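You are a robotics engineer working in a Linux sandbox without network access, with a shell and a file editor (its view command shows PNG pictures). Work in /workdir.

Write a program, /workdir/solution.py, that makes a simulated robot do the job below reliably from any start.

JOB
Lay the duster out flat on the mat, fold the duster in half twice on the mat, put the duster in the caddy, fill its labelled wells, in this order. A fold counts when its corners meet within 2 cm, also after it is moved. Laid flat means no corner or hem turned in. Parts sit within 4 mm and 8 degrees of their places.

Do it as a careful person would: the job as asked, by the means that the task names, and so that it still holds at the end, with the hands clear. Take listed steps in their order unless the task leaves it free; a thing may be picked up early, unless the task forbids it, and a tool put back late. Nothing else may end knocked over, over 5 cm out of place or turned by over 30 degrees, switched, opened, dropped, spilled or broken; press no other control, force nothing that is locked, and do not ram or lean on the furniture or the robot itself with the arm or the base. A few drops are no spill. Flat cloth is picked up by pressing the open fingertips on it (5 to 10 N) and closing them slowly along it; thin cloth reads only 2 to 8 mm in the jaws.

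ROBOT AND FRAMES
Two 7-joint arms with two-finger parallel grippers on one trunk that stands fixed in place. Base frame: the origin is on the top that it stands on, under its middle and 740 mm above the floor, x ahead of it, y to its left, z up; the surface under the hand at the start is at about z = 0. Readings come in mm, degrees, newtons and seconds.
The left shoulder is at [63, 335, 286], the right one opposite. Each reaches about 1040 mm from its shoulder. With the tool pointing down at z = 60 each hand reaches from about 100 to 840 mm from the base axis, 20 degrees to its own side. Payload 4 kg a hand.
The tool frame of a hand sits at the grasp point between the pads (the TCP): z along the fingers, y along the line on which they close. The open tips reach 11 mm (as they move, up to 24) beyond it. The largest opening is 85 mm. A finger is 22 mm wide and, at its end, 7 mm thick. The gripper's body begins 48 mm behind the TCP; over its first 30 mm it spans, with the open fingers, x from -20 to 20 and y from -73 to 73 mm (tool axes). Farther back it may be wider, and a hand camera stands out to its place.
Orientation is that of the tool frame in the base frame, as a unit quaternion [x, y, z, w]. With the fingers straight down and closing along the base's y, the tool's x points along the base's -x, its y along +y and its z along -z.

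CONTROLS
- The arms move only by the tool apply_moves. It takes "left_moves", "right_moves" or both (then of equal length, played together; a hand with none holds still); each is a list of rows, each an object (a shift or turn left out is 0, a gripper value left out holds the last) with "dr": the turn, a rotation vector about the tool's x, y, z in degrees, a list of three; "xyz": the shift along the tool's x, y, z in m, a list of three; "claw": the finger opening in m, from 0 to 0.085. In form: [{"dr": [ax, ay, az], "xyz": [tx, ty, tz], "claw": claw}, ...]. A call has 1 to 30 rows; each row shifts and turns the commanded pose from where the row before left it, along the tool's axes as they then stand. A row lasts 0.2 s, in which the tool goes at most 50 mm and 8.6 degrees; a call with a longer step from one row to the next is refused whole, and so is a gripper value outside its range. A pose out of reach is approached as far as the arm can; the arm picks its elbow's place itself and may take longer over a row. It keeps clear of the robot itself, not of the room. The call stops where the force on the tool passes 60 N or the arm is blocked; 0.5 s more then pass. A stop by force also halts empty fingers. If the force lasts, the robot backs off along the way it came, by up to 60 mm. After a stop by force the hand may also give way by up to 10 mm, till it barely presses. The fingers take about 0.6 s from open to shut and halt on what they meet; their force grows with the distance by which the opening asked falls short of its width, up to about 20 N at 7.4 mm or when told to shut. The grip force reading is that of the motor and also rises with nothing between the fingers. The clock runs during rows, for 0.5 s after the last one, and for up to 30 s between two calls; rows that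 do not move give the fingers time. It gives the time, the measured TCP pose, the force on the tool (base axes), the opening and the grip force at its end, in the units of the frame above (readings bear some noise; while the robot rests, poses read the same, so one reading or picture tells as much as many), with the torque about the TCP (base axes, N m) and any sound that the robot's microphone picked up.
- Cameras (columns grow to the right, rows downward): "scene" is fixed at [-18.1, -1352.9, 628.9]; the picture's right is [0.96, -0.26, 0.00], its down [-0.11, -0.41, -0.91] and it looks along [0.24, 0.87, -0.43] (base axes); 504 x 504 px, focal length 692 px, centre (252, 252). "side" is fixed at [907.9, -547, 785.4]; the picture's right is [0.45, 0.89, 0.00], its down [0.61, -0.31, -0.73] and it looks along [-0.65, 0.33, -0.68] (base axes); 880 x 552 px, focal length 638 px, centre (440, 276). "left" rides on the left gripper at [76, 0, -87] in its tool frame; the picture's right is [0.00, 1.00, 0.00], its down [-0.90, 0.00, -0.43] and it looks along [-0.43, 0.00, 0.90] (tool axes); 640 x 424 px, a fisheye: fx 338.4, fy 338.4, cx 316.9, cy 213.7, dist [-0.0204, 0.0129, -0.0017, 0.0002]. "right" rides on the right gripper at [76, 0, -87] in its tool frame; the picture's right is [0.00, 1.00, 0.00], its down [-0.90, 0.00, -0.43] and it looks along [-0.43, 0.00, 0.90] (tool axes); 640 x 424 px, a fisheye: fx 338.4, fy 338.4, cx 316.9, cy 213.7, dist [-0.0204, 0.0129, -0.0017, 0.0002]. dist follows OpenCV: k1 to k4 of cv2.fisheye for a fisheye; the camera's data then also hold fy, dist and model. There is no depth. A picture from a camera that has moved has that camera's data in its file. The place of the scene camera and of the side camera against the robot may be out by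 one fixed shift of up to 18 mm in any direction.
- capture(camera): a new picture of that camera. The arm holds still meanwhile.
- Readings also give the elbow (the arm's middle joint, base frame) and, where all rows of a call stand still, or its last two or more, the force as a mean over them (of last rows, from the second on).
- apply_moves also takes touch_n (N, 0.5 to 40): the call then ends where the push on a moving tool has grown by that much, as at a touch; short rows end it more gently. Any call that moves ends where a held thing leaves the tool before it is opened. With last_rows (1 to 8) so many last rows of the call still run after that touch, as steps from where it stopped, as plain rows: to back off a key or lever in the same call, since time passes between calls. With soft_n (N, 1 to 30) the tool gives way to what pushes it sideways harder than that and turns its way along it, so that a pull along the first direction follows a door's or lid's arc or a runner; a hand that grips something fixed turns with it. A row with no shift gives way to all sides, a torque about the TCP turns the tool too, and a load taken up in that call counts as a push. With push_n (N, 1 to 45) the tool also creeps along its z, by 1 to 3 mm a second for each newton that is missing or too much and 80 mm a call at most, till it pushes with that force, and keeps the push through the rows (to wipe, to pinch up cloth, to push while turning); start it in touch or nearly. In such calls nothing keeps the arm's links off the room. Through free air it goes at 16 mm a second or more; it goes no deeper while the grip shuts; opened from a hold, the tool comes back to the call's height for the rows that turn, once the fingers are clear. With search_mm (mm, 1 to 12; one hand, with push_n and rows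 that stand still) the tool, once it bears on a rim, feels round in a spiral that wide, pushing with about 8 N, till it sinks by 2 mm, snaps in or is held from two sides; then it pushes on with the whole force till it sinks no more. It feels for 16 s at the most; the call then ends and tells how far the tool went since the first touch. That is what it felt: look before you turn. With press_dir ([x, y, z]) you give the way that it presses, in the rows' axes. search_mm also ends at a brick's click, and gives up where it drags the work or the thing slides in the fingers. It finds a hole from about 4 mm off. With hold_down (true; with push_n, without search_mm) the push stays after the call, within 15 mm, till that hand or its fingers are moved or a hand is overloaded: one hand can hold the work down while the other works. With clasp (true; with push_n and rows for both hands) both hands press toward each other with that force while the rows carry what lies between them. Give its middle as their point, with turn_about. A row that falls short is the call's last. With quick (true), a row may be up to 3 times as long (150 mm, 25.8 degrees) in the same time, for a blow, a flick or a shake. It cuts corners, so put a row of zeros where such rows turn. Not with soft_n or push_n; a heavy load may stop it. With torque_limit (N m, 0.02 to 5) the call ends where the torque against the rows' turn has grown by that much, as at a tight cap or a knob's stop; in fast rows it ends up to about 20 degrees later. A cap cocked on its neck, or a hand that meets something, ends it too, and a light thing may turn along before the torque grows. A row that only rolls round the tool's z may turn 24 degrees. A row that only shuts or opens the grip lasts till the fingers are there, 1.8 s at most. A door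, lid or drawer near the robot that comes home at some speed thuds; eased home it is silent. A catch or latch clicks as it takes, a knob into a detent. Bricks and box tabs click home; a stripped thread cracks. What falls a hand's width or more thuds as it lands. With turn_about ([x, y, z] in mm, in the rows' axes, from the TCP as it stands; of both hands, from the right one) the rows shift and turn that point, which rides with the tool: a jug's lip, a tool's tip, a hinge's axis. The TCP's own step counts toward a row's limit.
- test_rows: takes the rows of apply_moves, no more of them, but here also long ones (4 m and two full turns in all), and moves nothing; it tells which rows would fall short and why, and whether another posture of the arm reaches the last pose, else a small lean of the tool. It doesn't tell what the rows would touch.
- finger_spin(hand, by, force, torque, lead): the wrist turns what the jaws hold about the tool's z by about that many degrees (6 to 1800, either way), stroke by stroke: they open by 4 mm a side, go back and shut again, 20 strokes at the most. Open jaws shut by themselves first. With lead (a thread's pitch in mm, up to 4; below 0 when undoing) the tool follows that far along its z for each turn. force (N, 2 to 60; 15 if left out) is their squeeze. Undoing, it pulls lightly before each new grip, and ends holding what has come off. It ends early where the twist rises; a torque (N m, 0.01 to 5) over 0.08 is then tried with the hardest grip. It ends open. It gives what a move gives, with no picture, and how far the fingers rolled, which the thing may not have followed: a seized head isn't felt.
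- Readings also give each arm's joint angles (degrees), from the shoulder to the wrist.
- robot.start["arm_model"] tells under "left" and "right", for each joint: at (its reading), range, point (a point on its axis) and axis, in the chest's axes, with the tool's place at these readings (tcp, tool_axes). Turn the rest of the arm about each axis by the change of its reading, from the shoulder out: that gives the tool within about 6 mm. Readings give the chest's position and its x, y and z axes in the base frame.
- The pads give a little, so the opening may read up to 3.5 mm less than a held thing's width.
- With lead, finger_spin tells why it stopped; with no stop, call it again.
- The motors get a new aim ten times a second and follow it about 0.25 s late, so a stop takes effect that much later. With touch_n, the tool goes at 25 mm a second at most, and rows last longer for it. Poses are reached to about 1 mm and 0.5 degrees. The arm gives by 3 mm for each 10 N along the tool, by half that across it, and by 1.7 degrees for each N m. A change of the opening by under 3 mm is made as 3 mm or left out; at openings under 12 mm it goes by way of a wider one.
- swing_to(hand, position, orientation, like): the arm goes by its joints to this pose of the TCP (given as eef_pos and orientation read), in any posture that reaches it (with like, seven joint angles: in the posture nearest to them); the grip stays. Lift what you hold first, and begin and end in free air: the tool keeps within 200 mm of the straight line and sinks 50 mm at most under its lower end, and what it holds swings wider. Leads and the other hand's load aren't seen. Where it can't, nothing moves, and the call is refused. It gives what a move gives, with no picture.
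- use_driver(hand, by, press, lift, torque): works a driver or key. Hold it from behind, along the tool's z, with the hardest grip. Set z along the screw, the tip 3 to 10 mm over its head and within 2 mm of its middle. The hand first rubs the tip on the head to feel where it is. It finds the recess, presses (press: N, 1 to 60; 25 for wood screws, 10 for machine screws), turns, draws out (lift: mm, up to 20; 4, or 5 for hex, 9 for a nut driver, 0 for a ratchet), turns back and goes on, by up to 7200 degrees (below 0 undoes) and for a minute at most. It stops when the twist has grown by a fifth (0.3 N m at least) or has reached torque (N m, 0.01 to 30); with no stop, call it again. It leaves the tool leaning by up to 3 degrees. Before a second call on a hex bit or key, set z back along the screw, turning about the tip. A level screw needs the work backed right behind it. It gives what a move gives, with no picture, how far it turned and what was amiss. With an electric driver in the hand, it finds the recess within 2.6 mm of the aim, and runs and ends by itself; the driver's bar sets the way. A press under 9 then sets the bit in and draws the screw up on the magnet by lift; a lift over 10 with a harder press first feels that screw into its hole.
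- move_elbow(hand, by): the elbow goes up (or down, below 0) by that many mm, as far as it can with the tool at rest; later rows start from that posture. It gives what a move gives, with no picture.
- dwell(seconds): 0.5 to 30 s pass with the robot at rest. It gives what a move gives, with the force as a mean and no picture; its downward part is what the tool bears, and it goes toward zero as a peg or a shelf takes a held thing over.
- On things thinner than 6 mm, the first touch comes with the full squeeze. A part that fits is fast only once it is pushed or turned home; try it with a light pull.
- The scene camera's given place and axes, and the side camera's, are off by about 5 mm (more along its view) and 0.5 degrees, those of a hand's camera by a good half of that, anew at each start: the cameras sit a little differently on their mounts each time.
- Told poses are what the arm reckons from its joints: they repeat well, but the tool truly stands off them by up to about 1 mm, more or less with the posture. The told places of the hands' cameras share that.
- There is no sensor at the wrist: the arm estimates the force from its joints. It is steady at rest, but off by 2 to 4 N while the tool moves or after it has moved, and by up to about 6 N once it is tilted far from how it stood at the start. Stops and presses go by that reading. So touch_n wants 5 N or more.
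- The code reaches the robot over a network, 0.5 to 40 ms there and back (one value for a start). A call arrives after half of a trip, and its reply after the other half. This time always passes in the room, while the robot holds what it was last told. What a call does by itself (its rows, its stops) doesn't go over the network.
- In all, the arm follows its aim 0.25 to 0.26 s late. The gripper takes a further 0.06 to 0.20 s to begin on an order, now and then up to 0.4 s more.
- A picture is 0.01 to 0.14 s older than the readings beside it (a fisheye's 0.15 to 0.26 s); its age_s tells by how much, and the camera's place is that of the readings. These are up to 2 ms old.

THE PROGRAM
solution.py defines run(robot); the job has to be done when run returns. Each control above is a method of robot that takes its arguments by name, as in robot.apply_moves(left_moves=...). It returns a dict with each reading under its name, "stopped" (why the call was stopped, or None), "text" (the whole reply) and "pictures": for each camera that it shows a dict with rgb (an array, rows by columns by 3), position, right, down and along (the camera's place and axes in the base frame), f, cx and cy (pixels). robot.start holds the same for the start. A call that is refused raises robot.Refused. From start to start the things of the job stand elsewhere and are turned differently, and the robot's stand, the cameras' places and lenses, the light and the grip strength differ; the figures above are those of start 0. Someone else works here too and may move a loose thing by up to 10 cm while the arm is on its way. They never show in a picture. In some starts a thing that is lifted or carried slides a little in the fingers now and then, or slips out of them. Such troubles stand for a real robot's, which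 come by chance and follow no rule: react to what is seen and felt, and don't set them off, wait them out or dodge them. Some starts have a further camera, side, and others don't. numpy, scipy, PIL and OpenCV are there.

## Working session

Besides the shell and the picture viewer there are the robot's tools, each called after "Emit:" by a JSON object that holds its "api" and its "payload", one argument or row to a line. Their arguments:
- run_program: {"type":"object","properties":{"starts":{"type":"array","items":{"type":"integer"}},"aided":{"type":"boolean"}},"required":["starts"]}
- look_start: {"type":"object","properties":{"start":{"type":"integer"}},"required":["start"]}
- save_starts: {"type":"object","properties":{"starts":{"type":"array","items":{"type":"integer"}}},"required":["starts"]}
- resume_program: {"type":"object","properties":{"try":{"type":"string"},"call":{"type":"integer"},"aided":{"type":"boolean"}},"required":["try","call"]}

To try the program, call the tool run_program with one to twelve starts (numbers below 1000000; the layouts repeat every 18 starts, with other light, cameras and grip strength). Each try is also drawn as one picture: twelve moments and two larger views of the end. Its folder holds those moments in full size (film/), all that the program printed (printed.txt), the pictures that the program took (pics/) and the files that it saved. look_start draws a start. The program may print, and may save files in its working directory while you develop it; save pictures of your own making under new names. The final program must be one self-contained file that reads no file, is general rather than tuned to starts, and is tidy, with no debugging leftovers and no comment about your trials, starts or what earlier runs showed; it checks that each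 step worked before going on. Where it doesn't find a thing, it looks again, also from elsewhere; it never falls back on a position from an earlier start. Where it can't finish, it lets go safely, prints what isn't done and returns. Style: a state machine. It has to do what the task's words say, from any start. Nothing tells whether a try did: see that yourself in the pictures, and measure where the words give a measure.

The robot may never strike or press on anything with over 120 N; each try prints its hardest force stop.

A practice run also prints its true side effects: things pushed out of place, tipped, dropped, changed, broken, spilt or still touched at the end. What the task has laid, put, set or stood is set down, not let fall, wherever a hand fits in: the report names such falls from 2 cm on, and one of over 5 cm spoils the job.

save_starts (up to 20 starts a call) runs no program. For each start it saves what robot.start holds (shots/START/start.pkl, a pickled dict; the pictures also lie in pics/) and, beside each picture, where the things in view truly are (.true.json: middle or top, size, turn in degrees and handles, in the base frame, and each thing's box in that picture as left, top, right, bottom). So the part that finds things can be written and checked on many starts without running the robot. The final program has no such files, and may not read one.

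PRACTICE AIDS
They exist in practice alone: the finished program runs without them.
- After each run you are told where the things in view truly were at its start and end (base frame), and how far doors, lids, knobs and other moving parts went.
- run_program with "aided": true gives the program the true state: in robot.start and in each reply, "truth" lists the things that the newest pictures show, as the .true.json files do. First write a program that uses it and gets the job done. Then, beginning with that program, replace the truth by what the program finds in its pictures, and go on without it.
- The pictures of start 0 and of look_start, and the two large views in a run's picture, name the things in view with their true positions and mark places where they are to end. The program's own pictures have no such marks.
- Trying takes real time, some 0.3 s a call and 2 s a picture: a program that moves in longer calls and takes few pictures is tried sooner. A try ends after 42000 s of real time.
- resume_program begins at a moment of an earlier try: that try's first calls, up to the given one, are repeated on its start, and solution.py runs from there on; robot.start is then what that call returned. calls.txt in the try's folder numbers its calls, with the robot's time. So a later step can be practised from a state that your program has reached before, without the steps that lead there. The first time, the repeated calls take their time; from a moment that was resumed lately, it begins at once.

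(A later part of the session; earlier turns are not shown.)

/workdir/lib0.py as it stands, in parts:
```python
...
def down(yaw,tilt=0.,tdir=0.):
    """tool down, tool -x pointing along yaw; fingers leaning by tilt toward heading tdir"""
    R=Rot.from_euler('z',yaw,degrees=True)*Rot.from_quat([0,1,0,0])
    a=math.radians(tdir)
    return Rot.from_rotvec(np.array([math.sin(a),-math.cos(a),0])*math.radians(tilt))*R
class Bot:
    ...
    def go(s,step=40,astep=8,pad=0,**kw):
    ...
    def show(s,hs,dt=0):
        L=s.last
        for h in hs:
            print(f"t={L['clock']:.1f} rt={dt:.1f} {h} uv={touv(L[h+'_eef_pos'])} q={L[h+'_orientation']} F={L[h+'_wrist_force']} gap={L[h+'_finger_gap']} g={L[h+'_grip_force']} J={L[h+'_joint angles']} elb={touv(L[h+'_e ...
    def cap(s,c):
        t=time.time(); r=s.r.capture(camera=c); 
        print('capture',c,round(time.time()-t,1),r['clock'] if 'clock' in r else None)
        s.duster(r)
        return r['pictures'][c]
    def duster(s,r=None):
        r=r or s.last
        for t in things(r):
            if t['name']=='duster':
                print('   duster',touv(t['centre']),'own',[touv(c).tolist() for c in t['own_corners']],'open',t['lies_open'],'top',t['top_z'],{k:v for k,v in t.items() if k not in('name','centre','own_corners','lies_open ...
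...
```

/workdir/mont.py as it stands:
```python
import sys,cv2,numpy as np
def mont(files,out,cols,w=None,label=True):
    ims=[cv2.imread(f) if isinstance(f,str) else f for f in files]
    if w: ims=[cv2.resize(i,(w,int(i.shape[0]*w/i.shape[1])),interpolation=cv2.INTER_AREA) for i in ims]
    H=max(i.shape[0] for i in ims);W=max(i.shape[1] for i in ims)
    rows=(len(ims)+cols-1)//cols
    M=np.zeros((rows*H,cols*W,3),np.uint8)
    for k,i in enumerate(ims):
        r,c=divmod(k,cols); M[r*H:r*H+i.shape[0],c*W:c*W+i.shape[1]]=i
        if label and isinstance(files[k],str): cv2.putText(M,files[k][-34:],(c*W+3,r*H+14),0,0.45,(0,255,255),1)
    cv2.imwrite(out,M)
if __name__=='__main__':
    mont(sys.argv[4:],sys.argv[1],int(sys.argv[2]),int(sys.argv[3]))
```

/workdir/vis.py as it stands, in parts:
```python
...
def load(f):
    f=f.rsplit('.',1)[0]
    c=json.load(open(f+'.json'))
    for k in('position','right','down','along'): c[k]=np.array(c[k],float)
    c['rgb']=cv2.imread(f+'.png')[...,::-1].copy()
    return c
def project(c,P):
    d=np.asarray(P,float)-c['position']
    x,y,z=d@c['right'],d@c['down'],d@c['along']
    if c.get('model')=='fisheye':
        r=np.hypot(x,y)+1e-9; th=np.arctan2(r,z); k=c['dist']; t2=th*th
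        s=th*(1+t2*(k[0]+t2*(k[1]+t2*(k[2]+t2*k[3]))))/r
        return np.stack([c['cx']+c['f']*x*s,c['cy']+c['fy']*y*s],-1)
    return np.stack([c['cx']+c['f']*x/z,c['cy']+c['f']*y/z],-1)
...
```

View /workdir/v/a.png

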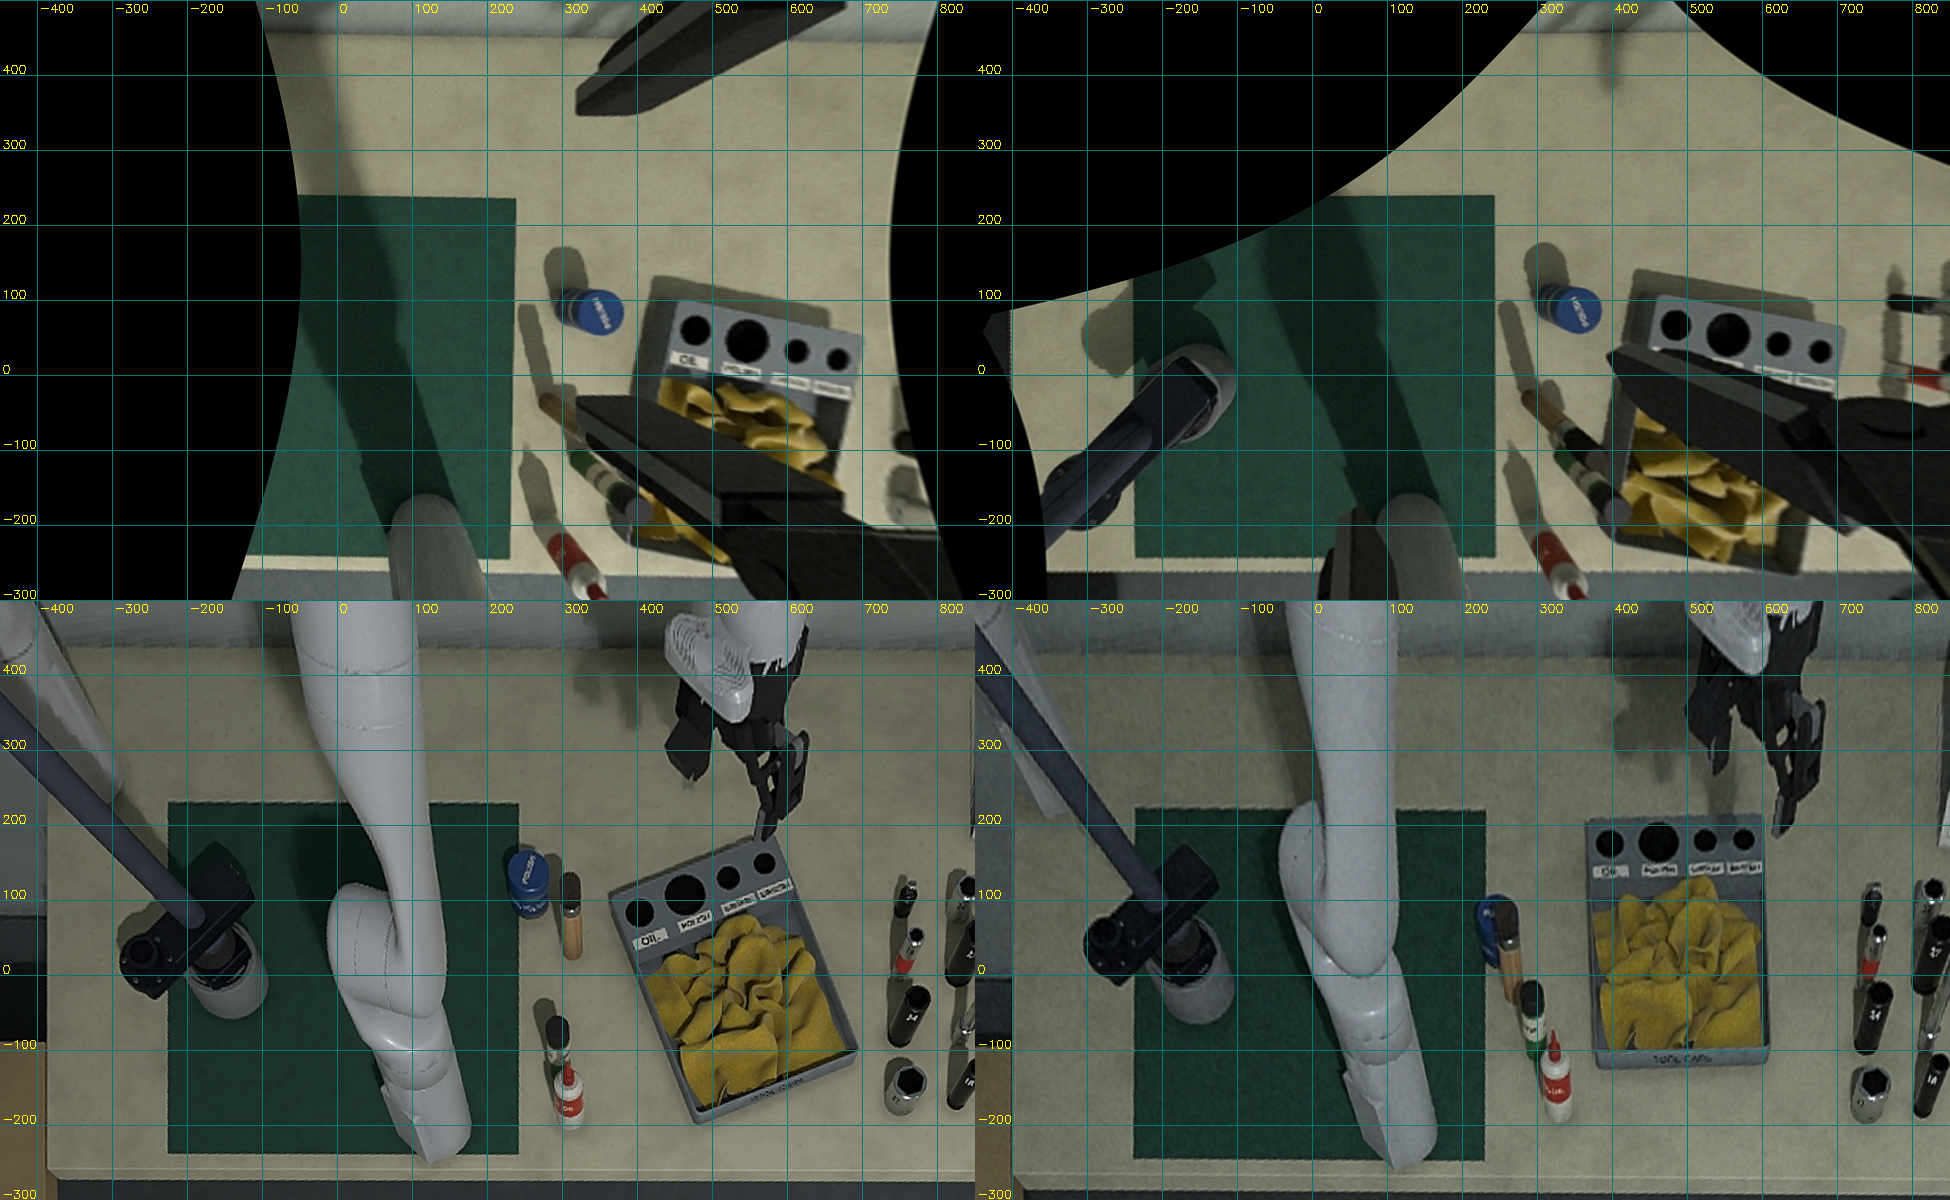

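```bash
cd /workdir; cat > kin.py <<'E'
class Kin:
    def __init__(s,m,chest):
        s.at=np.array(m['at']);s.rng=np.array(m['range']);s.pt=np.array(m['point'])+chest
        s.ax=np.array(m['axis']);s.ax/=np.linalg.norm(s.ax,axis=1)[:,None]
        s.tcp=np.array(m['tcp'])+chest; s.R=Rot.from_matrix(np.array(m['tool_axes']).T).as_matrix()
    def fk(s,q):
        R=np.eye(3);t=np.zeros(3);P=[];A=[]
        for i in range(7):
            p=R@s.pt[i]+t;a=R@s.ax[i];P.append(p);A.append(a)
            Ri=cv2.Rodrigues(a*math.radians(q[i]-s.at[i]))[0]
            R=Ri@R;t=Ri@(t-p)+p
        return R@s.tcp+t,R@s.R,np.array(P),np.array(A)
    def ik(s,p,R,q0,rest=None):
        q=np.array(q0,float);R=R.as_matrix()
        for it in range(60):
            t,Rt,P,A=s.fk(q)
            e=np.r_[p-t,300*cv2.Rodrigues(R@Rt.T)[0].ravel()]
            J=np.vstack([np.cross(A,t-P).T,300*A.T])
            Ji=J.T@np.linalg.inv(J@J.T+100*np.eye(6))
            d=Ji@e
            z=np.zeros(7); z[2]=-math.radians(q[2]-(rest or 0))*.5
            d+=z-Ji@(J@z)
            d*=min(1,.4/np.abs(d).max())
            q=np.clip(q+np.degrees(d),s.rng[:,0],s.rng[:,1])
            if np.abs(d).max()<1e-3:break
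        return q,np.linalg.norm(e)
    def solve(s,h,p,R,rest=None):
        b=s.pt[0];w=p-R.apply([0,0,310]);hd=math.degrees(math.atan2(w[1]-b[1],w[0]-b[0]))
        x=-R.apply([1,0,0]);yaw=math.degrees(math.atan2(x[1],x[0]))
        j7=(180+hd-yaw+180)%360-180
        q0=[-hd,20,0,100,0,60,j7] if h=='left' else [hd,20,0,100,0,60,-j7]
        return s.ik(p,R,q0,rest)
E
cat > k1.py <<'E'
from lib0 import *
exec(open('kin.py').read())
d=pickle.load(open('shots/4/start.pkl','rb'))
K={h:Kin(d['arm_model'][h],np.array(d['chest position'])) for h in('left','right')}
np.set_printoptions(precision=0,suppress=True,linewidth=200)
if __name__=='__main__':
  print(K['right'].fk([10.4, 6.0, 24.9, 96.3, -2.6, 78.2, -165.0])[:2])
  for r in (120,150,180,210,240,270,300,350):
    for z in (25,100,200,300,450,600):
        row=[]
        for tilt in(0,15,30,45):
            p=np.array([60+r,-330,z]);R=down(180,tilt,180)
            q,e=K['right'].solve('right',p,R)
            row.append(f'{q[[1,3,5]]}' if e<1 else '      x       ')
        print(r,z,*row)
E
python3 k1.py
```

```text
(array([ 406., -400.,  330.]), array([[-1., -0.,  0.],
       [-0.,  1.,  0.],
       [-0.,  0., -1.]]))
120 25       x              x        [ 40. 139.  31.] [ 50. 127.  48.]
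120 100       x              x        [ 25. 137.  48.] [ 37. 127.  61.]
120 200 [-20. 143.  57.] [ -5. 136.  64.] [  9. 129.  72.] [ 22. 123.  80.]
120 300 [-27. 126.  80.] [-14. 121.  87.] [ -1. 117.  94.] [ 11. 114. 100.]
120 450 [-25.  98. 107.] [-15.  95. 115.]       x              x       
120 600       x              x              x              x       
150 25       x              x        [ 41. 134.  36.] [ 50. 121.  53.]
150 100       x        [ 16. 143.  37.] [ 27. 132.  51.] [ 39. 122.  65.]
150 200 [-14. 140.  54.] [ -1. 132.  64.] [ 12. 124.  73.] [ 25. 117.  83.]
150 300 [-22. 124.  78.] [ -9. 118.  86.] [  3. 113.  94.] [ 15. 109. 101.]
150 450 [-21.  96. 105.] [-11.  92. 114.]       x              x       
150 600       x              x              x              x       
180 25       x        [ 33. 141.  20.] [ 41. 128.  40.] [ 51. 116.  58.]
180 100       x        [ 18. 138.  39.] [ 29. 126.  55.] [ 40. 116.  69.]
180 200 [ -9. 137.  52.] [  3. 128.  64.] [ 16. 120.  75.] [ 28. 112.  85.]
180 300 [-17. 122.  76.] [ -5. 115.  85.] [  7. 109.  94.] [ 18. 104. 103.]
180 450 [-17.  94. 103.] [ -7.  89. 113.]       x              x       
180 600       x              x              x              x       
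210 25       x        [ 34. 136.  25.] [ 42. 123.  45.] [ 52. 110.  63.]
210 100 [ 12. 145.  23.] [ 21. 133.  42.] [ 31. 121.  58.] [ 42. 110.  73.]
210 200 [ -5. 133.  52.] [  7. 124.  64.] [ 19. 114.  77.] [ 31. 106.  88.]
210 300 [-13. 119.  74.] [ -1. 111.  85.] [ 11. 104.  95.] [ 22.  98. 105.]
210 450 [-13.  92. 102.] [ -3.  85. 113.]       x              x       
210 600       x              x              x              x       
240 25 [ 31. 145.   5.] [ 35. 131.  29.] [ 44. 117.  49.] [ 54. 104.  67.]
240 100 [ 14. 140.  25.] [ 23. 127.  44.] [ 33. 115.  61.] [ 44. 104.  77.]
240 200 [ -1. 129.  51.] [ 11. 119.  65.] [ 22. 109.  79.] [ 34. 100.  91.]
240 300 [ -8. 115.  73.] [  3. 107.  85.] [15. 99. 97.] [ 25.  92. 107.]
240 450 [ -9.  89. 101.] [  1.  81. 113.]       x              x       
240 600       x              x              x              x       
270 25 [ 31. 139.   9.] [ 37. 125.  33.] [ 45. 111.  53.] [55. 98. 72.]
270 100 [ 17. 135.  28.] [ 26. 122.  47.] [ 36. 110.  65.] [47. 98. 81.]
270 200 [  3. 125.  51.] [ 14. 114.  67.] [ 25. 104.  81.] [37. 94. 94.]
270 300 [ -4. 112.  72.] [  7. 102.  86.] [18. 93. 98.] [ 29.  86. 110.]
270 450 [ -5.  85. 100.] [  5.  77. 113.]       x              x       
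270 600       x              x              x              x       
300 25 [ 33. 134.  13.] [ 38. 119.  37.] [ 47. 105.  58.] [57. 91. 76.]
300 100 [ 20. 130.  30.] [ 28. 117.  50.] [ 38. 104.  68.] [49. 91. 85.]
300 200 [  7. 121.  52.] [ 18. 109.  68.] [29. 98. 84.] [40. 88. 98.]
300 300 [  0. 108.  72.] [11. 97. 87.] [ 22.  88. 100.] [ 33.  80. 112.]
300 450 [ -1.  82. 100.] [ 10.  72. 114.]       x              x       
300 600       x              x              x              x       
350 25 [ 35. 125.  20.] [ 42. 110.  44.] [51. 95. 65.] [61. 79. 84.]
350 100 [ 24. 121.  34.] [ 33. 107.  55.] [43. 93. 74.] [54. 79. 92.]
350 200 [ 13. 113.  54.] [ 23. 100.  72.] [34. 87. 88.] [ 45.  76. 104.]
350 300 [  7. 101.  73.] [18. 88. 89.] [ 29.  77. 104.]       x       
350 450 [  6.  74. 100.] [ 17.  62. 116.]       x              x       
350 600       x              x              x              x       
```

```bash
cd /workdir; cat >> lib0.py <<'E'
def ext(g): return 11+math.sqrt(57.5**2-(g/2-5.5)**2)-44
def pinch(b,h,p,R,op=40,zs=4,push=7,steps=6):
    b.go(**{h:(np.r_[p[:2],zs+ext(op)+35],R,op)})
    b.go(**{h:(np.r_[p[:2],zs+ext(op)+6],R,op)})
    t=time.time()
    b.last=b.r.apply_moves(**{h+'_moves':[{}]*3+[{'claw':op*(1-(i+1)/steps)/1000} for i in range(steps)]+[{}]*2},push_n=push)
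    b.show([h],time.time()-t); b.duster()
E
cat > e2.py <<'E'
def run(robot):
    b=Bot(robot)
    c=np.array(b.duster(robot.start)['own_corners']); m=c.mean(0)
    d=(m-c[1]); d[2]=0; d/=np.linalg.norm(d)
    p=c[1]+d*25
    yaw=math.degrees(math.atan2(d[1],d[0]))
    print(yaw)
    b.go(right=(np.r_[p[:2],200],down(yaw-40),40))
    b.cap('right')
    pinch(b,'right',p,down(yaw-40),op=30)
    b.cap('right')
    b.go(right=(np.r_[p[:2],100],None),step=20)
    b.cap('right')
    b.go(right=(np.r_[m[:2],400],None),step=25)
    b.cap('scene')
    b.go(right=(np.r_[m[:2],550],down(yaw-40,40,-45)),step=25,pad=5)
    b.cap('scene');b.cap('side')
E
cat lib0.py e2.py > solution.py
```

```text
(no output)
```

Emit:
{"api": "run_program", "payload": {
  "starts": [4],
  "aided": true
}}

```text
start 4: the program ran to its end; ended at 38 s after 13 calls; force stops 0; side effects: none; picture: runs/003_start4/film.png
truly, at the start (base frame, mm): duster middle [393.0, -526.0, 17.0], its own corners [[247.0, -512.0, 12.0], [364.0, -676.0, 5.0], [498.0, -587.0, 5.0], [402.0, -381.0, 5.0]], 34% lying open; mat top [110.0, -103.0, 2.0], turned 45.0 degrees; caddy top [391.0, -525.0, 4.0], turned 34.0 degrees; caddy middle [423.0, -503.0, 13.0], turned -56.0 degrees; tool oil dropper middle [174.0, -436.0, 54.0], turned -32.0 degrees; polish tin middle [396.0, -254.0, 23.0], turned 71.0 degrees; grease stick middle [266.0, -404.0, 40.0], turned 110.0 degrees; round brush middle [287.0, -322.0, 53.0], turned -50.0 degrees; deep twenty-four socket middle [585.0, -682.0, 33.0], turned -57.0 degrees; spark plug socket middle [641.0, -623.0, 32.0], turned -66.0 degrees; short thirty-two socket middle [524.0, -744.0, 19.0], turned 151.0 degrees; tall socket extension middle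 [639.0, -740.0, 63.0], turned -75.0 degrees; deep eighteen socket middle [576.0, -797.0, 33.0], turned 165.0 degrees; drive adaptor middle [705.0, -565.0, 20.0], turned -58.0 degrees; deep twenty-seven socket middle [699.0, -679.0, 33.0], turned -60.0 degrees; short twenty-four socket middle [756.0, -619.0, 19.0], turned 175.0 degrees
truly, at the end (base frame, mm): duster middle [386.0, -510.0, 17.0], its own corners [[238.0, -482.0, 12.0], [346.0, -659.0, 5.0], [487.0, -578.0, 5.0], [406.0, -366.0, 5.0]], 35% lying open; mat top [110.0, -103.0, 2.0], turned 45.0 degrees; caddy top [384.0, -509.0, 4.0], turned 30.0 degrees; caddy middle [417.0, -489.0, 13.0], turned -60.0 degrees; tool oil dropper middle [174.0, -436.0, 54.0], turned -32.0 degrees; polish tin middle [396.0, -254.0, 23.0], turned 71.0 degrees; grease stick middle [266.0, -404.0, 40.0], turned 110.0 degrees; round brush middle [287.0, -322.0, 53.0], turned -50.0 degrees
=[1.2, -0.5, 0.3] gap=39.5 g=0.0 J=[-31.1, 25.0, 22.2, 96.9, -10.8, 60.2, -78.7] elb=[ 301.2 -158.3  665.9] stop=None pics=[]
capture right 0.9 None
   duster [499.2 -99.   17. ] own [[386.1, -192.3, 12.0], [584.8, -225.6, 5.0], [616.6, -67.9, 5.0], [403.1, 9.9, 5.0]] open 0.34 top 55.0 {}
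t=3.2 rt=0.8 right uv=[ 568.5 -206.5   63.3] q=[-0.377, 0.926, 0.002, 0.0] F=[-0.1, -2.3, 0.7] gap=29.7 g=0.1 J=[-34.2, 37.6, 18.4, 106.1, -17.8, 39.3, -72.8] elb=[ 380.4 -152.9  617.9] stop=None pics=[]
t=3.9 rt=0.6 right uv=[ 577.1 -205.8   44.5] q=[-0.378, 0.926, -0.012, 0.004] F=[5.7, -3.7, 16.5] gap=33.3 g=4.8 J=[-34.6, 39.8, 17.4, 106.7, -19.3, 35.0, -71.7] elb=[ 393.2 -152.9  607.9] stop=None pics=[]
t=30.6 rt=30.1 right uv=[ 570.7 -206.3   35. ] q=[-0.376, 0.927, -0.002, -0.003] F=[2.0, -1.3, 7.0] gap=25.2 g=12.4 J=[-34.4, 41.0, 17.5, 106.8, -19.4, 35.1, -72.0] elb=[ 398.9 -150.1  602. ] stop=None pics=[]
   duster [483.  -92.6  17. ] own [[358.5, -177.5, 12.0], [560.0, -226.3, 5.0], [602.5, -69.3, 5.0], [395.3, 23.3, 5.0]] open 0.35 top 55.0 {}
capture right 1.0 None
   duster [483.  -92.6  17. ] own [[358.5, -177.5, 12.0], [560.0, -226.3, 5.0], [602.5, -69.3, 5.0], [395.3, 23.3, 5.0]] open 0.35 top 55.0 {}
t=31.9 rt=1.6 right uv=[ 567. -206.   97.] q=[-0.376, 0.927, -0.002, -0.003] F=[0.4, -1.7, 0.7] gap=0.0 g=18.6 J=[-31.8, 33.9, 21.1, 105.1, -16.3, 43.8, -74.4] elb=[ 357.2 -147.9  634. ] stop=None pics=[]
capture right 0.9 None
   duster [483.  -92.6  17. ] own [[358.5, -177.5, 12.0], [560.0, -226.3, 5.0], [602.5, -69.3, 5.0], [395.3, 23.3, 5.0]] open 0.35 top 55.0 {}
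t=35.0 rt=2.1 right uv=[ 498.2 -120.1  400.4] q=[-0.376, 0.927, -0.003, -0.003] F=[0.2, -0.9, 0.1] gap=0.0 g=18.5 J=[-13.1, 9.0, 24.9, 80.1, -3.3, 91.6, -98.1] elb=[ 185.8 -165.   700.8] stop=None pics=[]
capture scene 0.4 None
   duster [483.  -92.6  17. ] own [[358.5, -177.5, 12.0], [560.0, -226.3, 5.0], [602.5, -69.3, 5.0], [395.3, 23.3, 5.0]] open 0.35 top 55.0 {}
t=37.7 rt=1.8 right uv=[ 497.4 -120.5  550.3] q=[-0.352, 0.872, -0.312, 0.134] F=[0.3, -1.4, -0.4] gap=0.0 g=18.6 J=[-6.3, -15.7, 9.5, 87.5, 21.3, 72.7, -119.5] elb=[  40.3 -270.7  691. ] stop=None pics=[]
capture scene 0.4 None
   duster [483.  -92.6  17. ] own [[358.5, -177.5, 12.0], [560.0, -226.3, 5.0], [602.5, -69.3, 5.0], [395.3, 23.3, 5.0]] open 0.35 top 55.0 {}
capture side 0.8 None
   duster [483.  -92.6  17. ] own [[358.5, -177.5, 12.0], [560.0, -226.3, 5.0], [602.5, -69.3, 5.0], [395.3, 23.3, 5.0]] open 0.35 top 55.0 {}
```

```bash
cd /workdir; python3 mont.py v/a.png 2 900 runs/003_start4/pics/0*_right.png
```

```text
(no output)
```

View /workdir/v/a.png

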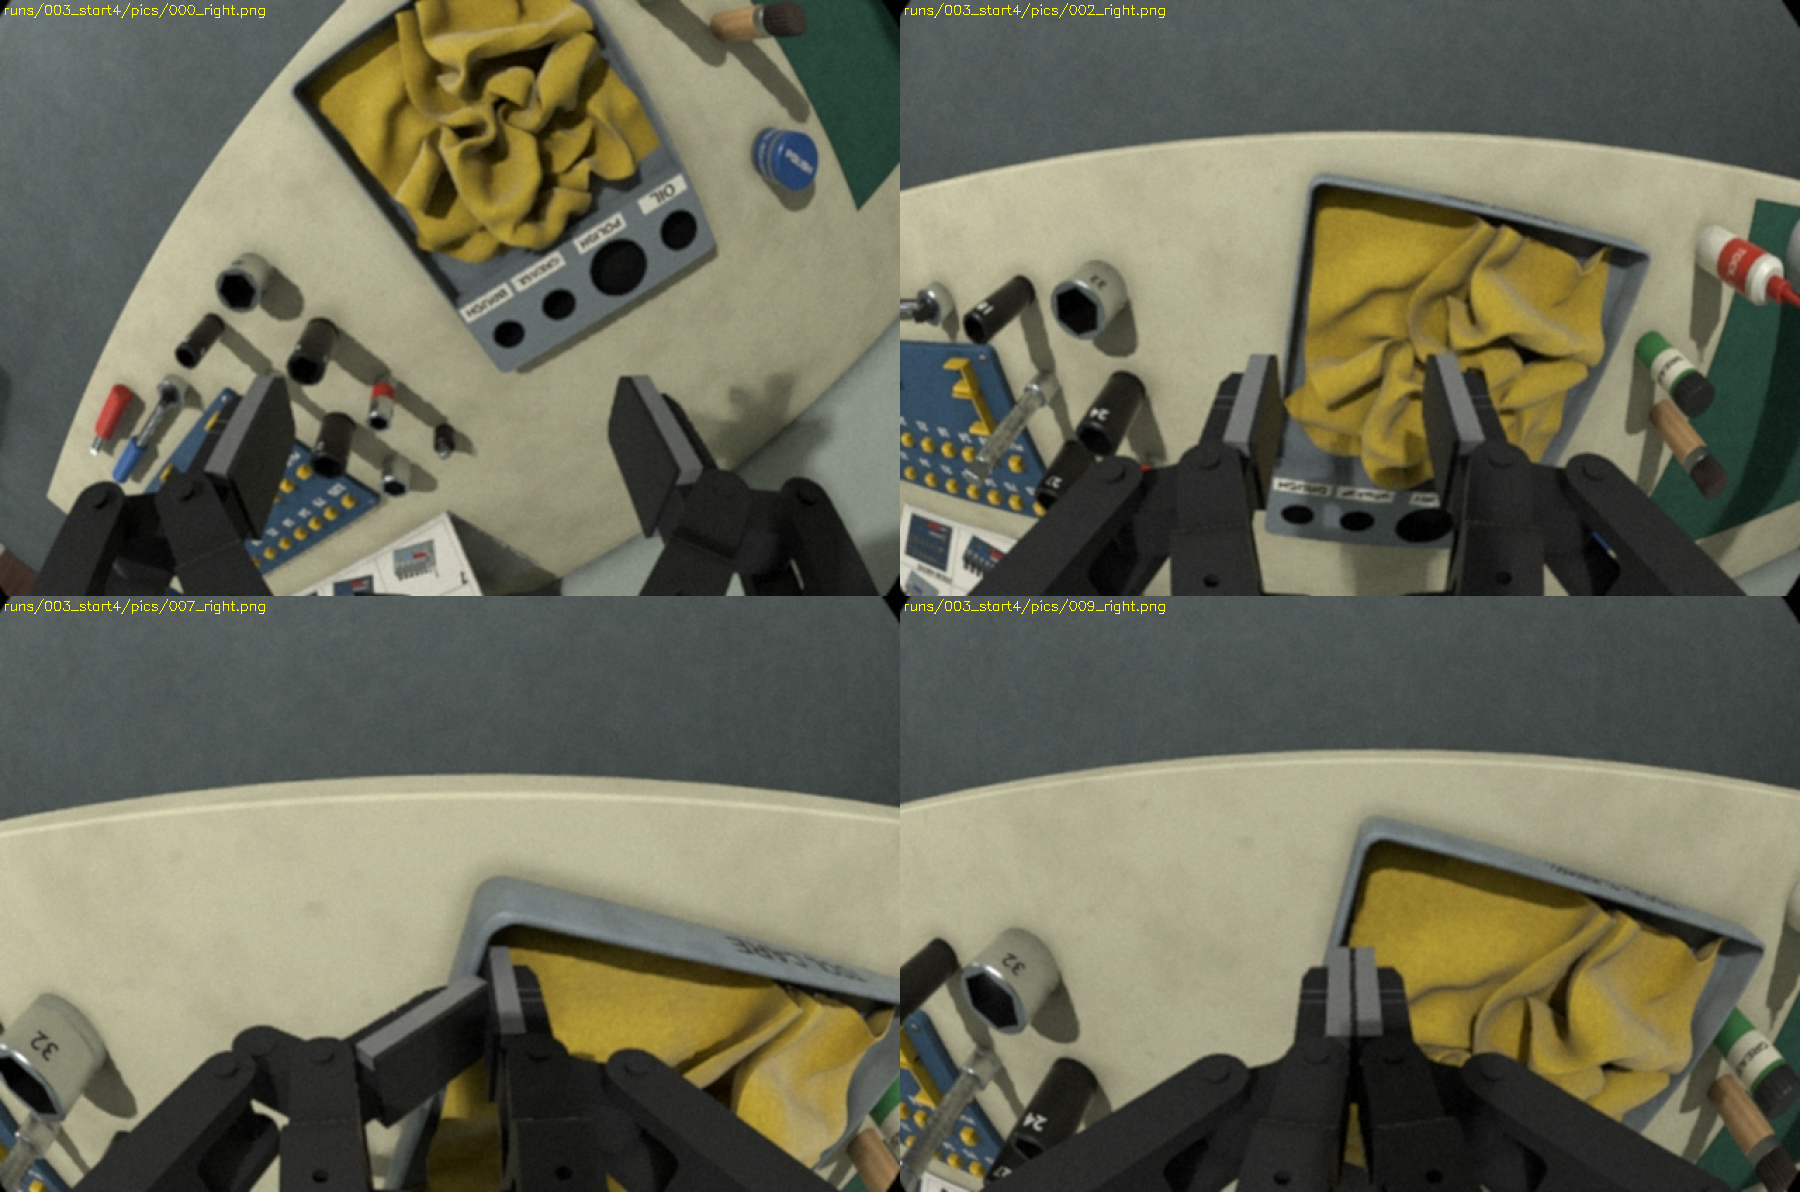

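```bash
cd /workdir; cat > e2.py <<'E'
def run(robot):
    b=Bot(robot)
    c=np.array(b.duster(robot.start)['own_corners']); m=c.mean(0)
    d=(m-c[1]); d[2]=0; d/=np.linalg.norm(d)
    p=c[1]+d*32
    yaw=math.degrees(math.atan2(d[1],d[0]))+90
    print(yaw)
    b.go(right=(np.r_[p[:2],200],down(90),30))
    b.go(right=(np.r_[p[:2],200],down(yaw),30))
    pinch(b,'right',p,down(yaw),op=30)
    b.cap('right')
    b.go(right=(np.r_[p[:2],100],None),step=20)
    b.cap('right')
    b.go(right=(np.r_[m[:2],400],None),step=25)
    b.cap('scene')
    b.go(right=(np.r_[m[:2],550],down(yaw,40,-45)),step=25,pad=5)
    b.cap('scene');b.cap('side')
E
cat lib0.py e2.py > solution.py
```

```text
(no output)
```

Emit:
{"api": "run_program", "payload": {
  "starts": [4],
  "aided": true
}}

```text
start 4: the program ran to its end; ended at 19 s after 13 calls; force stops 0; side effects: duster is still touched; picture: runs/004_start4/film.png
truly, at the start (base frame, mm): duster middle [393.0, -526.0, 17.0], its own corners [[247.0, -512.0, 12.0], [364.0, -676.0, 5.0], [498.0, -587.0, 5.0], [402.0, -381.0, 5.0]], 34% lying open; mat top [110.0, -103.0, 2.0], turned 45.0 degrees; caddy top [391.0, -525.0, 4.0], turned 34.0 degrees; caddy middle [423.0, -503.0, 13.0], turned -56.0 degrees; tool oil dropper middle [174.0, -436.0, 54.0], turned -32.0 degrees; polish tin middle [396.0, -254.0, 23.0], turned 71.0 degrees; grease stick middle [266.0, -404.0, 40.0], turned 110.0 degrees; round brush middle [287.0, -322.0, 53.0], turned -50.0 degrees; deep twenty-four socket middle [585.0, -682.0, 33.0], turned -57.0 degrees; spark plug socket middle [641.0, -623.0, 32.0], turned -66.0 degrees; short thirty-two socket middle [524.0, -744.0, 19.0], turned 151.0 degrees; tall socket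 extension middle [639.0, -740.0, 63.0], turned -75.0 degrees; deep eighteen socket middle [576.0, -797.0, 33.0], turned 165.0 degrees; drive adaptor middle [705.0, -565.0, 20.0], turned -58.0 degrees; deep twenty-seven socket middle [699.0, -679.0, 33.0], turned -60.0 degrees; short twenty-four socket middle [756.0, -619.0, 19.0], turned 175.0 degrees
truly, at the end (base frame, mm): duster middle [408.0, -547.0, 309.0], its own corners [[374.0, -535.0, 204.0], [391.0, -569.0, 527.0], [439.0, -590.0, 243.0], [376.0, -527.0, 80.0]], 14% lying open; mat top [110.0, -103.0, 2.0], turned 45.0 degrees; caddy top [391.0, -525.0, 4.0], turned 34.0 degrees; caddy middle [423.0, -503.0, 13.0], turned -56.0 degrees; tool oil dropper middle [174.0, -436.0, 54.0], turned -32.0 degrees; polish tin middle [396.0, -254.0, 23.0], turned 71.0 degrees; grease stick middle [266.0, -404.0, 40.0], turned 110.0 degrees; round brush middle [287.0, -322.0, 53.0], turned -50.0 degrees
 13.4, 97.4, -6.2, 59.4, -38.1] elb=[ 295.6 -175.2  669.9] stop=None pics=[]
t=5.7 rt=1.8 right uv=[ 564.4 -200.4  200.2] q=[0.999, -0.05, 0.002, 0.003] F=[1.0, 0.3, 0.4] gap=30.0 g=0.0 J=[-49.4, 23.8, -5.2, 97.3, 2.6, 58.8, 37.6] elb=[ 293.3 -214.3  671.1] stop=None pics=[]
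t=7.0 rt=1.3 right uv=[ 564.  -200.1   62.7] q=[0.999, -0.051, -0.001, -0.001] F=[0.0, -0.1, 0.2] gap=30.0 g=0.0 J=[-49.3, 36.9, -5.2, 106.3, 5.1, 37.2, 35.1] elb=[ 376.3 -220.7  623.1] stop=None pics=[]
t=7.8 rt=1.8 right uv=[ 564.3 -201.3   33.1] q=[0.999, -0.051, -0.001, -0.001] F=[0.2, -1.0, -0.2] gap=30.0 g=0.1 J=[-49.1, 40.3, -4.7, 107.3, 5.5, 32.8, 34.9] elb=[ 396.  -220.8  607.1] stop=None pics=[]
t=11.7 rt=20.1 right uv=[ 565.8 -201.    29.4] q=[0.999, -0.05, 0.0, 0.001] F=[0.2, -1.3, 7.2] gap=2.0 g=24.8 J=[-48.9, 40.8, -4.5, 107.2, 5.7, 32.1, 34.9] elb=[ 398.7 -219.1  604.9] stop=None pics=[]
   duster [499.9 -99.7  17. ] own [[386.1, -192.3, 12.0], [577.0, -215.0, 5.0], [616.6, -67.9, 5.0], [403.1, 9.9, 5.0]] open 0.35 top 55.0 {}
capture right 1.5 None
   duster [499.9 -99.7  17. ] own [[386.1, -192.3, 12.0], [577.0, -215.0, 5.0], [616.6, -67.9, 5.0], [403.1, 9.9, 5.0]] open 0.35 top 55.0 {}
t=13.0 rt=7.1 right uv=[ 562.7 -201.1   97.6] q=[0.999, -0.05, 0.0, 0.0] F=[-0.4, -1.6, -0.4] gap=2.0 g=24.4 J=[-49.7, 32.9, -5.7, 105.1, 4.6, 42.2, 35.8] elb=[ 351.5 -220.   640.1] stop=None pics=[]
capture right 1.2 None
   duster [ 500.6 -101.8   22. ] own [[384.7, -192.3, 12.0], [570.6, -211.4, 59.0], [616.6, -67.9, 5.0], [403.1, 9.9, 5.0]] open 0.35 top 83.0 {}
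t=16.1 rt=17.1 right uv=[ 497.9 -118.9  400.1] q=[0.999, -0.05, 0.0, 0.001] F=[0.4, -0.6, -0.3] gap=2.0 g=24.4 J=[-40.3, 9.4, -8.4, 79.2, 1.4, 91.5, 26.4] elb=[ 193.  -195.9  701. ] stop=None pics=[]
capture scene 0.7 None
   duster [ 492.1 -101.8  153. ] own [[382.5, -74.2, 84.0], [505.6, -129.4, 361.0], [527.5, -162.6, 77.0], [404.5, -33.9, 5.0]] open 0.19 top 385.0 {}
t=18.9 rt=11.8 right uv=[ 497.2 -119.4  549.8] q=[0.939, -0.046, 0.255, 0.227] F=[-0.1, -0.8, -2.2] gap=2.0 g=24.8 J=[-41.5, -15.6, -11.4, 87.4, 7.0, 69.1, 23.7] elb=[  12.  -208.5  691. ] stop=None pics=[]
capture scene 0.5 None
   duster [ 525.4 -103.9  309. ] own [[492.1, -118.8, 204.0], [528.2, -130.8, 527.0], [577.7, -111.0, 242.0], [489.3, -113.1, 80.0]] open 0.14 top 546.0 {}
capture side 0.9 None
   duster [ 524.7 -103.2  309. ] own [[492.1, -118.8, 204.0], [528.2, -130.8, 527.0], [577.0, -111.7, 243.0], [487.9, -111.7, 80.0]] open 0.14 top 545.0 {}
```

```bash
cd /workdir; D=$(ls -d runs/* | tail -1); cat $D/printed.txt; python3 mont.py v/a.png 3 640 $(ls $D/pics/*.png | grep -v /000_)
```

```text
   duster [499.2 -99.   17. ] own [[386.1, -192.3, 12.0], [584.8, -225.6, 5.0], [616.6, -67.9, 5.0], [403.1, 9.9, 5.0]] open 0.34 top 55.0 {}
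174.26870378137318
t=3.0 rt=2.0 right uv=[ 564.8 -201.4  199.8] q=[0.708, -0.706, -0.001, 0.001] F=[0.1, 0.1, 0.7] gap=30.0 g=0.0 J=[-36.3, 23.9, 13.4, 97.4, -6.2, 59.4, -38.1] elb=[ 295.6 -175.2  669.9] stop=None pics=[]
t=5.7 rt=1.8 right uv=[ 564.4 -200.4  200.2] q=[0.999, -0.05, 0.002, 0.003] F=[1.0, 0.3, 0.4] gap=30.0 g=0.0 J=[-49.4, 23.8, -5.2, 97.3, 2.6, 58.8, 37.6] elb=[ 293.3 -214.3  671.1] stop=None pics=[]
t=7.0 rt=1.3 right uv=[ 564.  -200.1   62.7] q=[0.999, -0.051, -0.001, -0.001] F=[0.0, -0.1, 0.2] gap=30.0 g=0.0 J=[-49.3, 36.9, -5.2, 106.3, 5.1, 37.2, 35.1] elb=[ 376.3 -220.7  623.1] stop=None pics=[]
t=7.8 rt=1.8 right uv=[ 564.3 -201.3   33.1] q=[0.999, -0.051, -0.001, -0.001] F=[0.2, -1.0, -0.2] gap=30.0 g=0.1 J=[-49.1, 40.3, -4.7, 107.3, 5.5, 32.8, 34.9] elb=[ 396.  -220.8  607.1] stop=None pics=[]
t=11.7 rt=20.1 right uv=[ 565.8 -201.    29.4] q=[0.999, -0.05, 0.0, 0.001] F=[0.2, -1.3, 7.2] gap=2.0 g=24.8 J=[-48.9, 40.8, -4.5, 107.2, 5.7, 32.1, 34.9] elb=[ 398.7 -219.1  604.9] stop=None pics=[]
   duster [499.9 -99.7  17. ] own [[386.1, -192.3, 12.0], [577.0, -215.0, 5.0], [616.6, -67.9, 5.0], [403.1, 9.9, 5.0]] open 0.35 top 55.0 {}
capture right 1.5 None
   duster [499.9 -99.7  17. ] own [[386.1, -192.3, 12.0], [577.0, -215.0, 5.0], [616.6, -67.9, 5.0], [403.1, 9.9, 5.0]] open 0.35 top 55.0 {}
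t=13.0 rt=7.1 right uv=[ 562.7 -201.1   97.6] q=[0.999, -0.05, 0.0, 0.0] F=[-0.4, -1.6, -0.4] gap=2.0 g=24.4 J=[-49.7, 32.9, -5.7, 105.1, 4.6, 42.2, 35.8] elb=[ 351.5 -220.   640.1] stop=None pics=[]
capture right 1.2 None
   duster [ 500.6 -101.8   22. ] own [[384.7, -192.3, 12.0], [570.6, -211.4, 59.0], [616.6, -67.9, 5.0], [403.1, 9.9, 5.0]] open 0.35 top 83.0 {}
t=16.1 rt=17.1 right uv=[ 497.9 -118.9  400.1] q=[0.999, -0.05, 0.0, 0.001] F=[0.4, -0.6, -0.3] gap=2.0 g=24.4 J=[-40.3, 9.4, -8.4, 79.2, 1.4, 91.5, 26.4] elb=[ 193.  -195.9  701. ] stop=None pics=[]
capture scene 0.7 None
   duster [ 492.1 -101.8  153. ] own [[382.5, -74.2, 84.0], [505.6, -129.4, 361.0], [527.5, -162.6, 77.0], [404.5, -33.9, 5.0]] open 0.19 top 385.0 {}
t=18.9 rt=11.8 right uv=[ 497.2 -119.4  549.8] q=[0.939, -0.046, 0.255, 0.227] F=[-0.1, -0.8, -2.2] gap=2.0 g=24.8 J=[-41.5, -15.6, -11.4, 87.4, 7.0, 69.1, 23.7] elb=[  12.  -208.5  691. ] stop=None pics=[]
capture scene 0.5 None
   duster [ 525.4 -103.9  309. ] own [[492.1, -118.8, 204.0], [528.2, -130.8, 527.0], [577.7, -111.0, 242.0], [489.3, -113.1, 80.0]] open 0.14 top 546.0 {}
capture side 0.9 None
   duster [ 524.7 -103.2  309. ] own [[492.1, -118.8, 204.0], [528.2, -130.8, 527.0], [577.0, -111.7, 243.0], [487.9, -111.7, 80.0]] open 0.14 top 545.0 {}
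```

View /workdir/v/a.png

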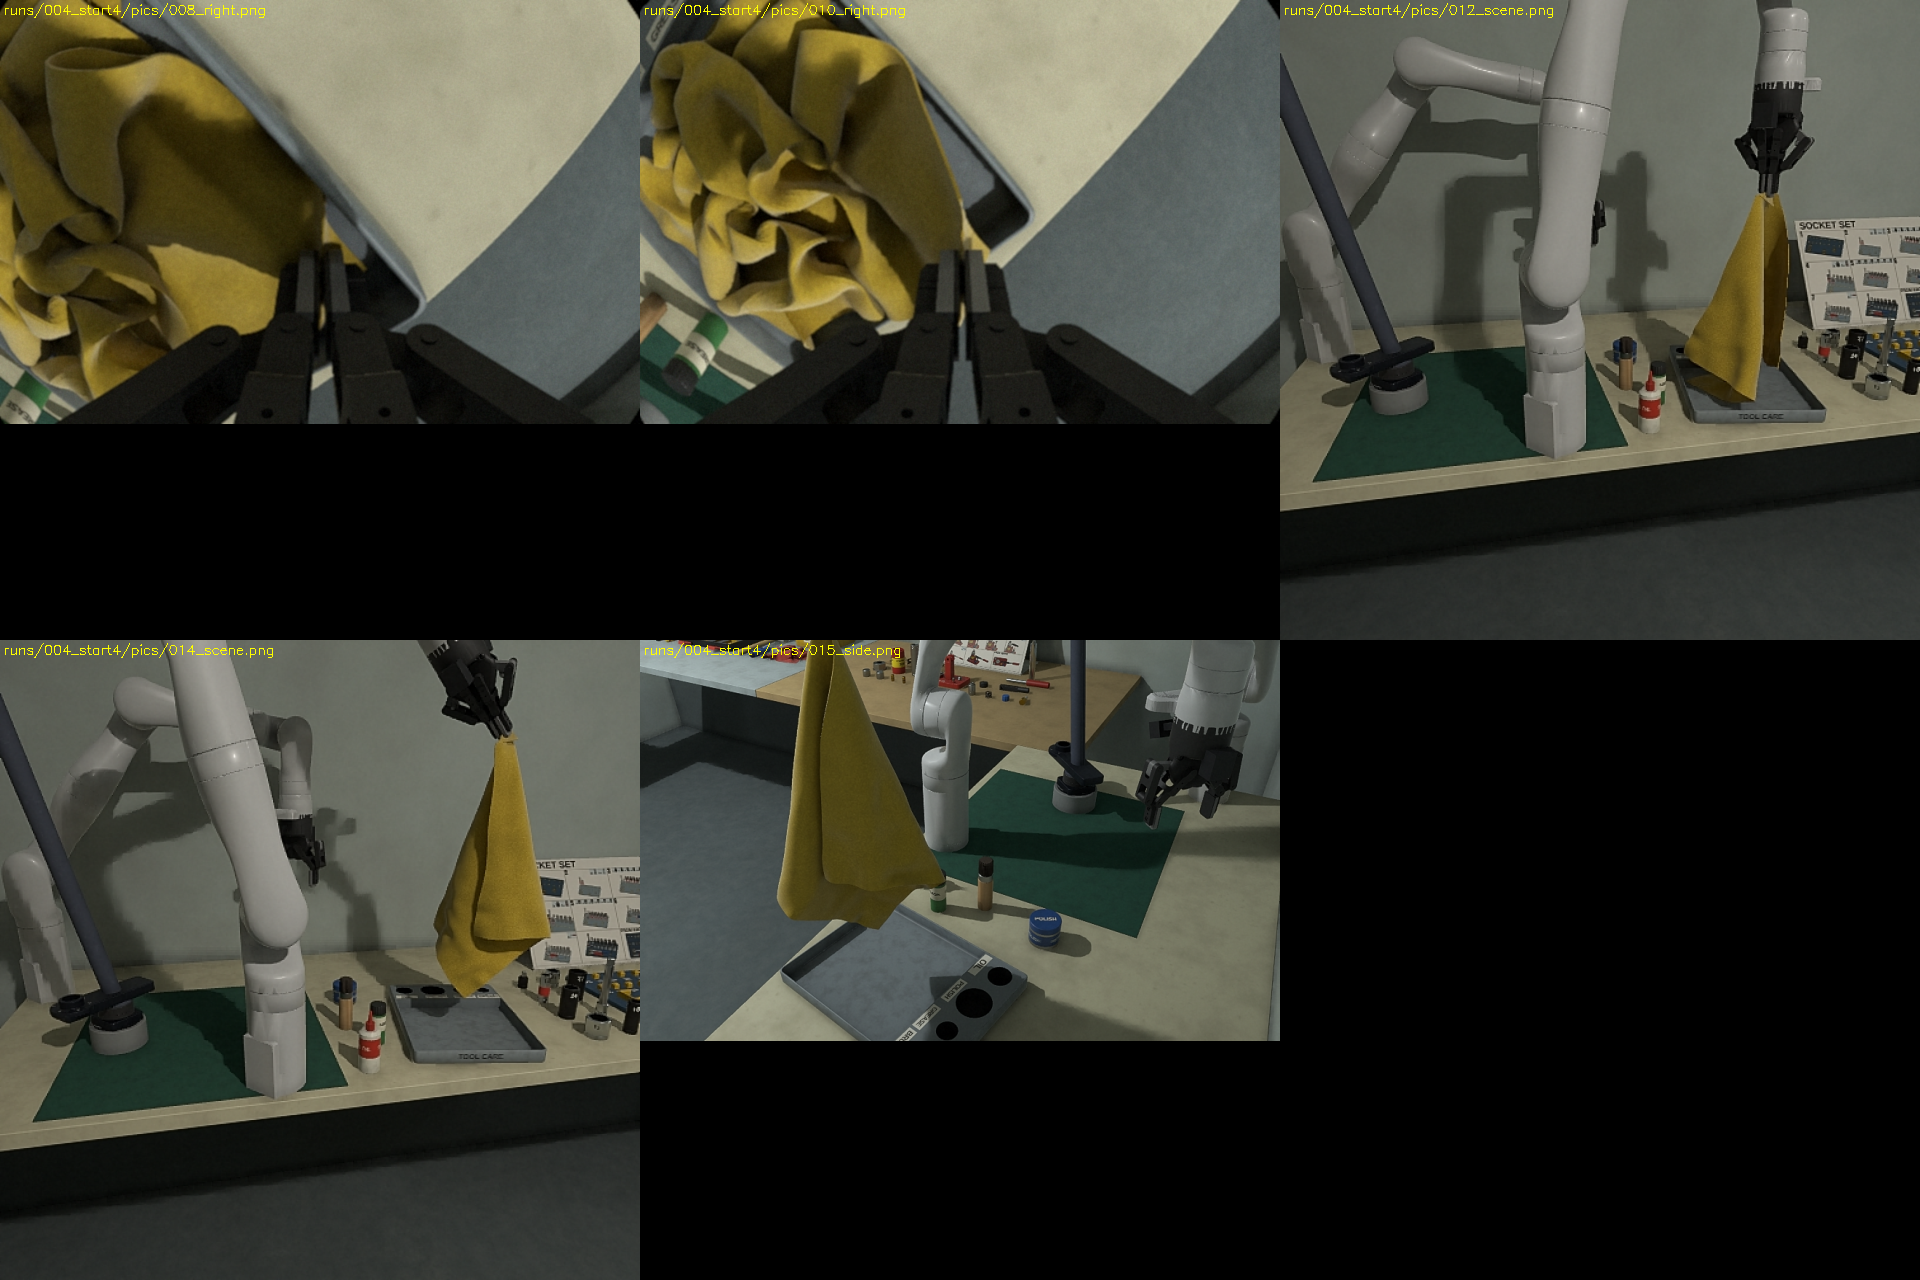

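```bash
cd /workdir; python3 - <<'E'
import numpy as np
g=np.linspace(-175,175,71);X,Y=np.meshgrid(g,g)
for th in range(-45,46,5):
    c,s=np.cos(np.radians(th)),np.sin(np.radians(th));best=None
    for cu in range(20,130,2):
        for cv in range(0,140,2):
            ok=True
            for (pu,pv,r) in((-150.6,-5,53),(125,-196,52)):
                a=(pu-cu)*c+(pv-cv)*s;b=-(pu-cu)*s+(pv-cv)*c
                if np.hypot(max(abs(a)-175,0),max(abs(b)-175,0))<r: ok=False
            if not ok: continue
            U=cu+X*c-Y*s;V=cv+X*s+Y*c
            f=np.mean((abs(U)>232)|(abs(V)>232))
            if best is None or f<best[0]: best=(round(f,3),cu,cv,round(max(U.max(),V.max())-232))
    print(th,best)
E
python3 - <<'E'
import cv2
from mont import mont
ims=[]
for f in['shots/4/pics/000_scene.png','shots/10/pics/000_scene.png','shots/5/pics/000_side.png']:
    ims.append(cv2.resize(cv2.imread(f)[:504,:504],None,fx=1.3,fy=1.3,interpolation=cv2.INTER_CUBIC))
from vis import *
for im,f in zip(ims,['shots/4/pics/000_scene.png','shots/10/pics/000_scene.png','shots/5/pics/000_side.png']):
    c=load(f)
    for z in range(0,800,100):
        for x,col in((0,(0,0,255)),(-100,(0,255,0)),(-200,(255,100,0)),(-300,(255,0,255))):
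            p=project(c,[x,0,z])*1.3; cv2.circle(im,tuple(p.astype(int).tolist()),2,col,-1)
mont(ims,'v/a.png',3)
E
```

```text
-45 (np.float64(0.167), 82, 86, 101)
-40 (np.float64(0.189), 72, 106, 121)
-35 (np.float64(0.213), 80, 112, 124)
-30 (np.float64(0.242), 72, 130, 137)
-25 (np.float64(0.279), 84, 138, 139)
-20 (np.float64(0.173), 114, 50, 106)
-15 (np.float64(0.131), 100, 46, 82)
-10 (np.float64(0.099), 90, 42, 61)
-5 (np.float64(0.076), 82, 36, 40)
0 (np.float64(0.07), 78, 32, 21)
5 (np.float64(0.054), 74, 44, 32)
10 (np.float64(0.055), 74, 36, 45)
15 (np.float64(0.064), 74, 38, 56)
20 (np.float64(0.077), 78, 34, 70)
25 (np.float64(0.093), 80, 40, 81)
30 (np.float64(0.111), 80, 52, 87)
35 (np.float64(0.128), 84, 58, 96)
40 (np.float64(0.147), 86, 68, 101)
45 (np.float64(0.167), 82, 86, 101)
```

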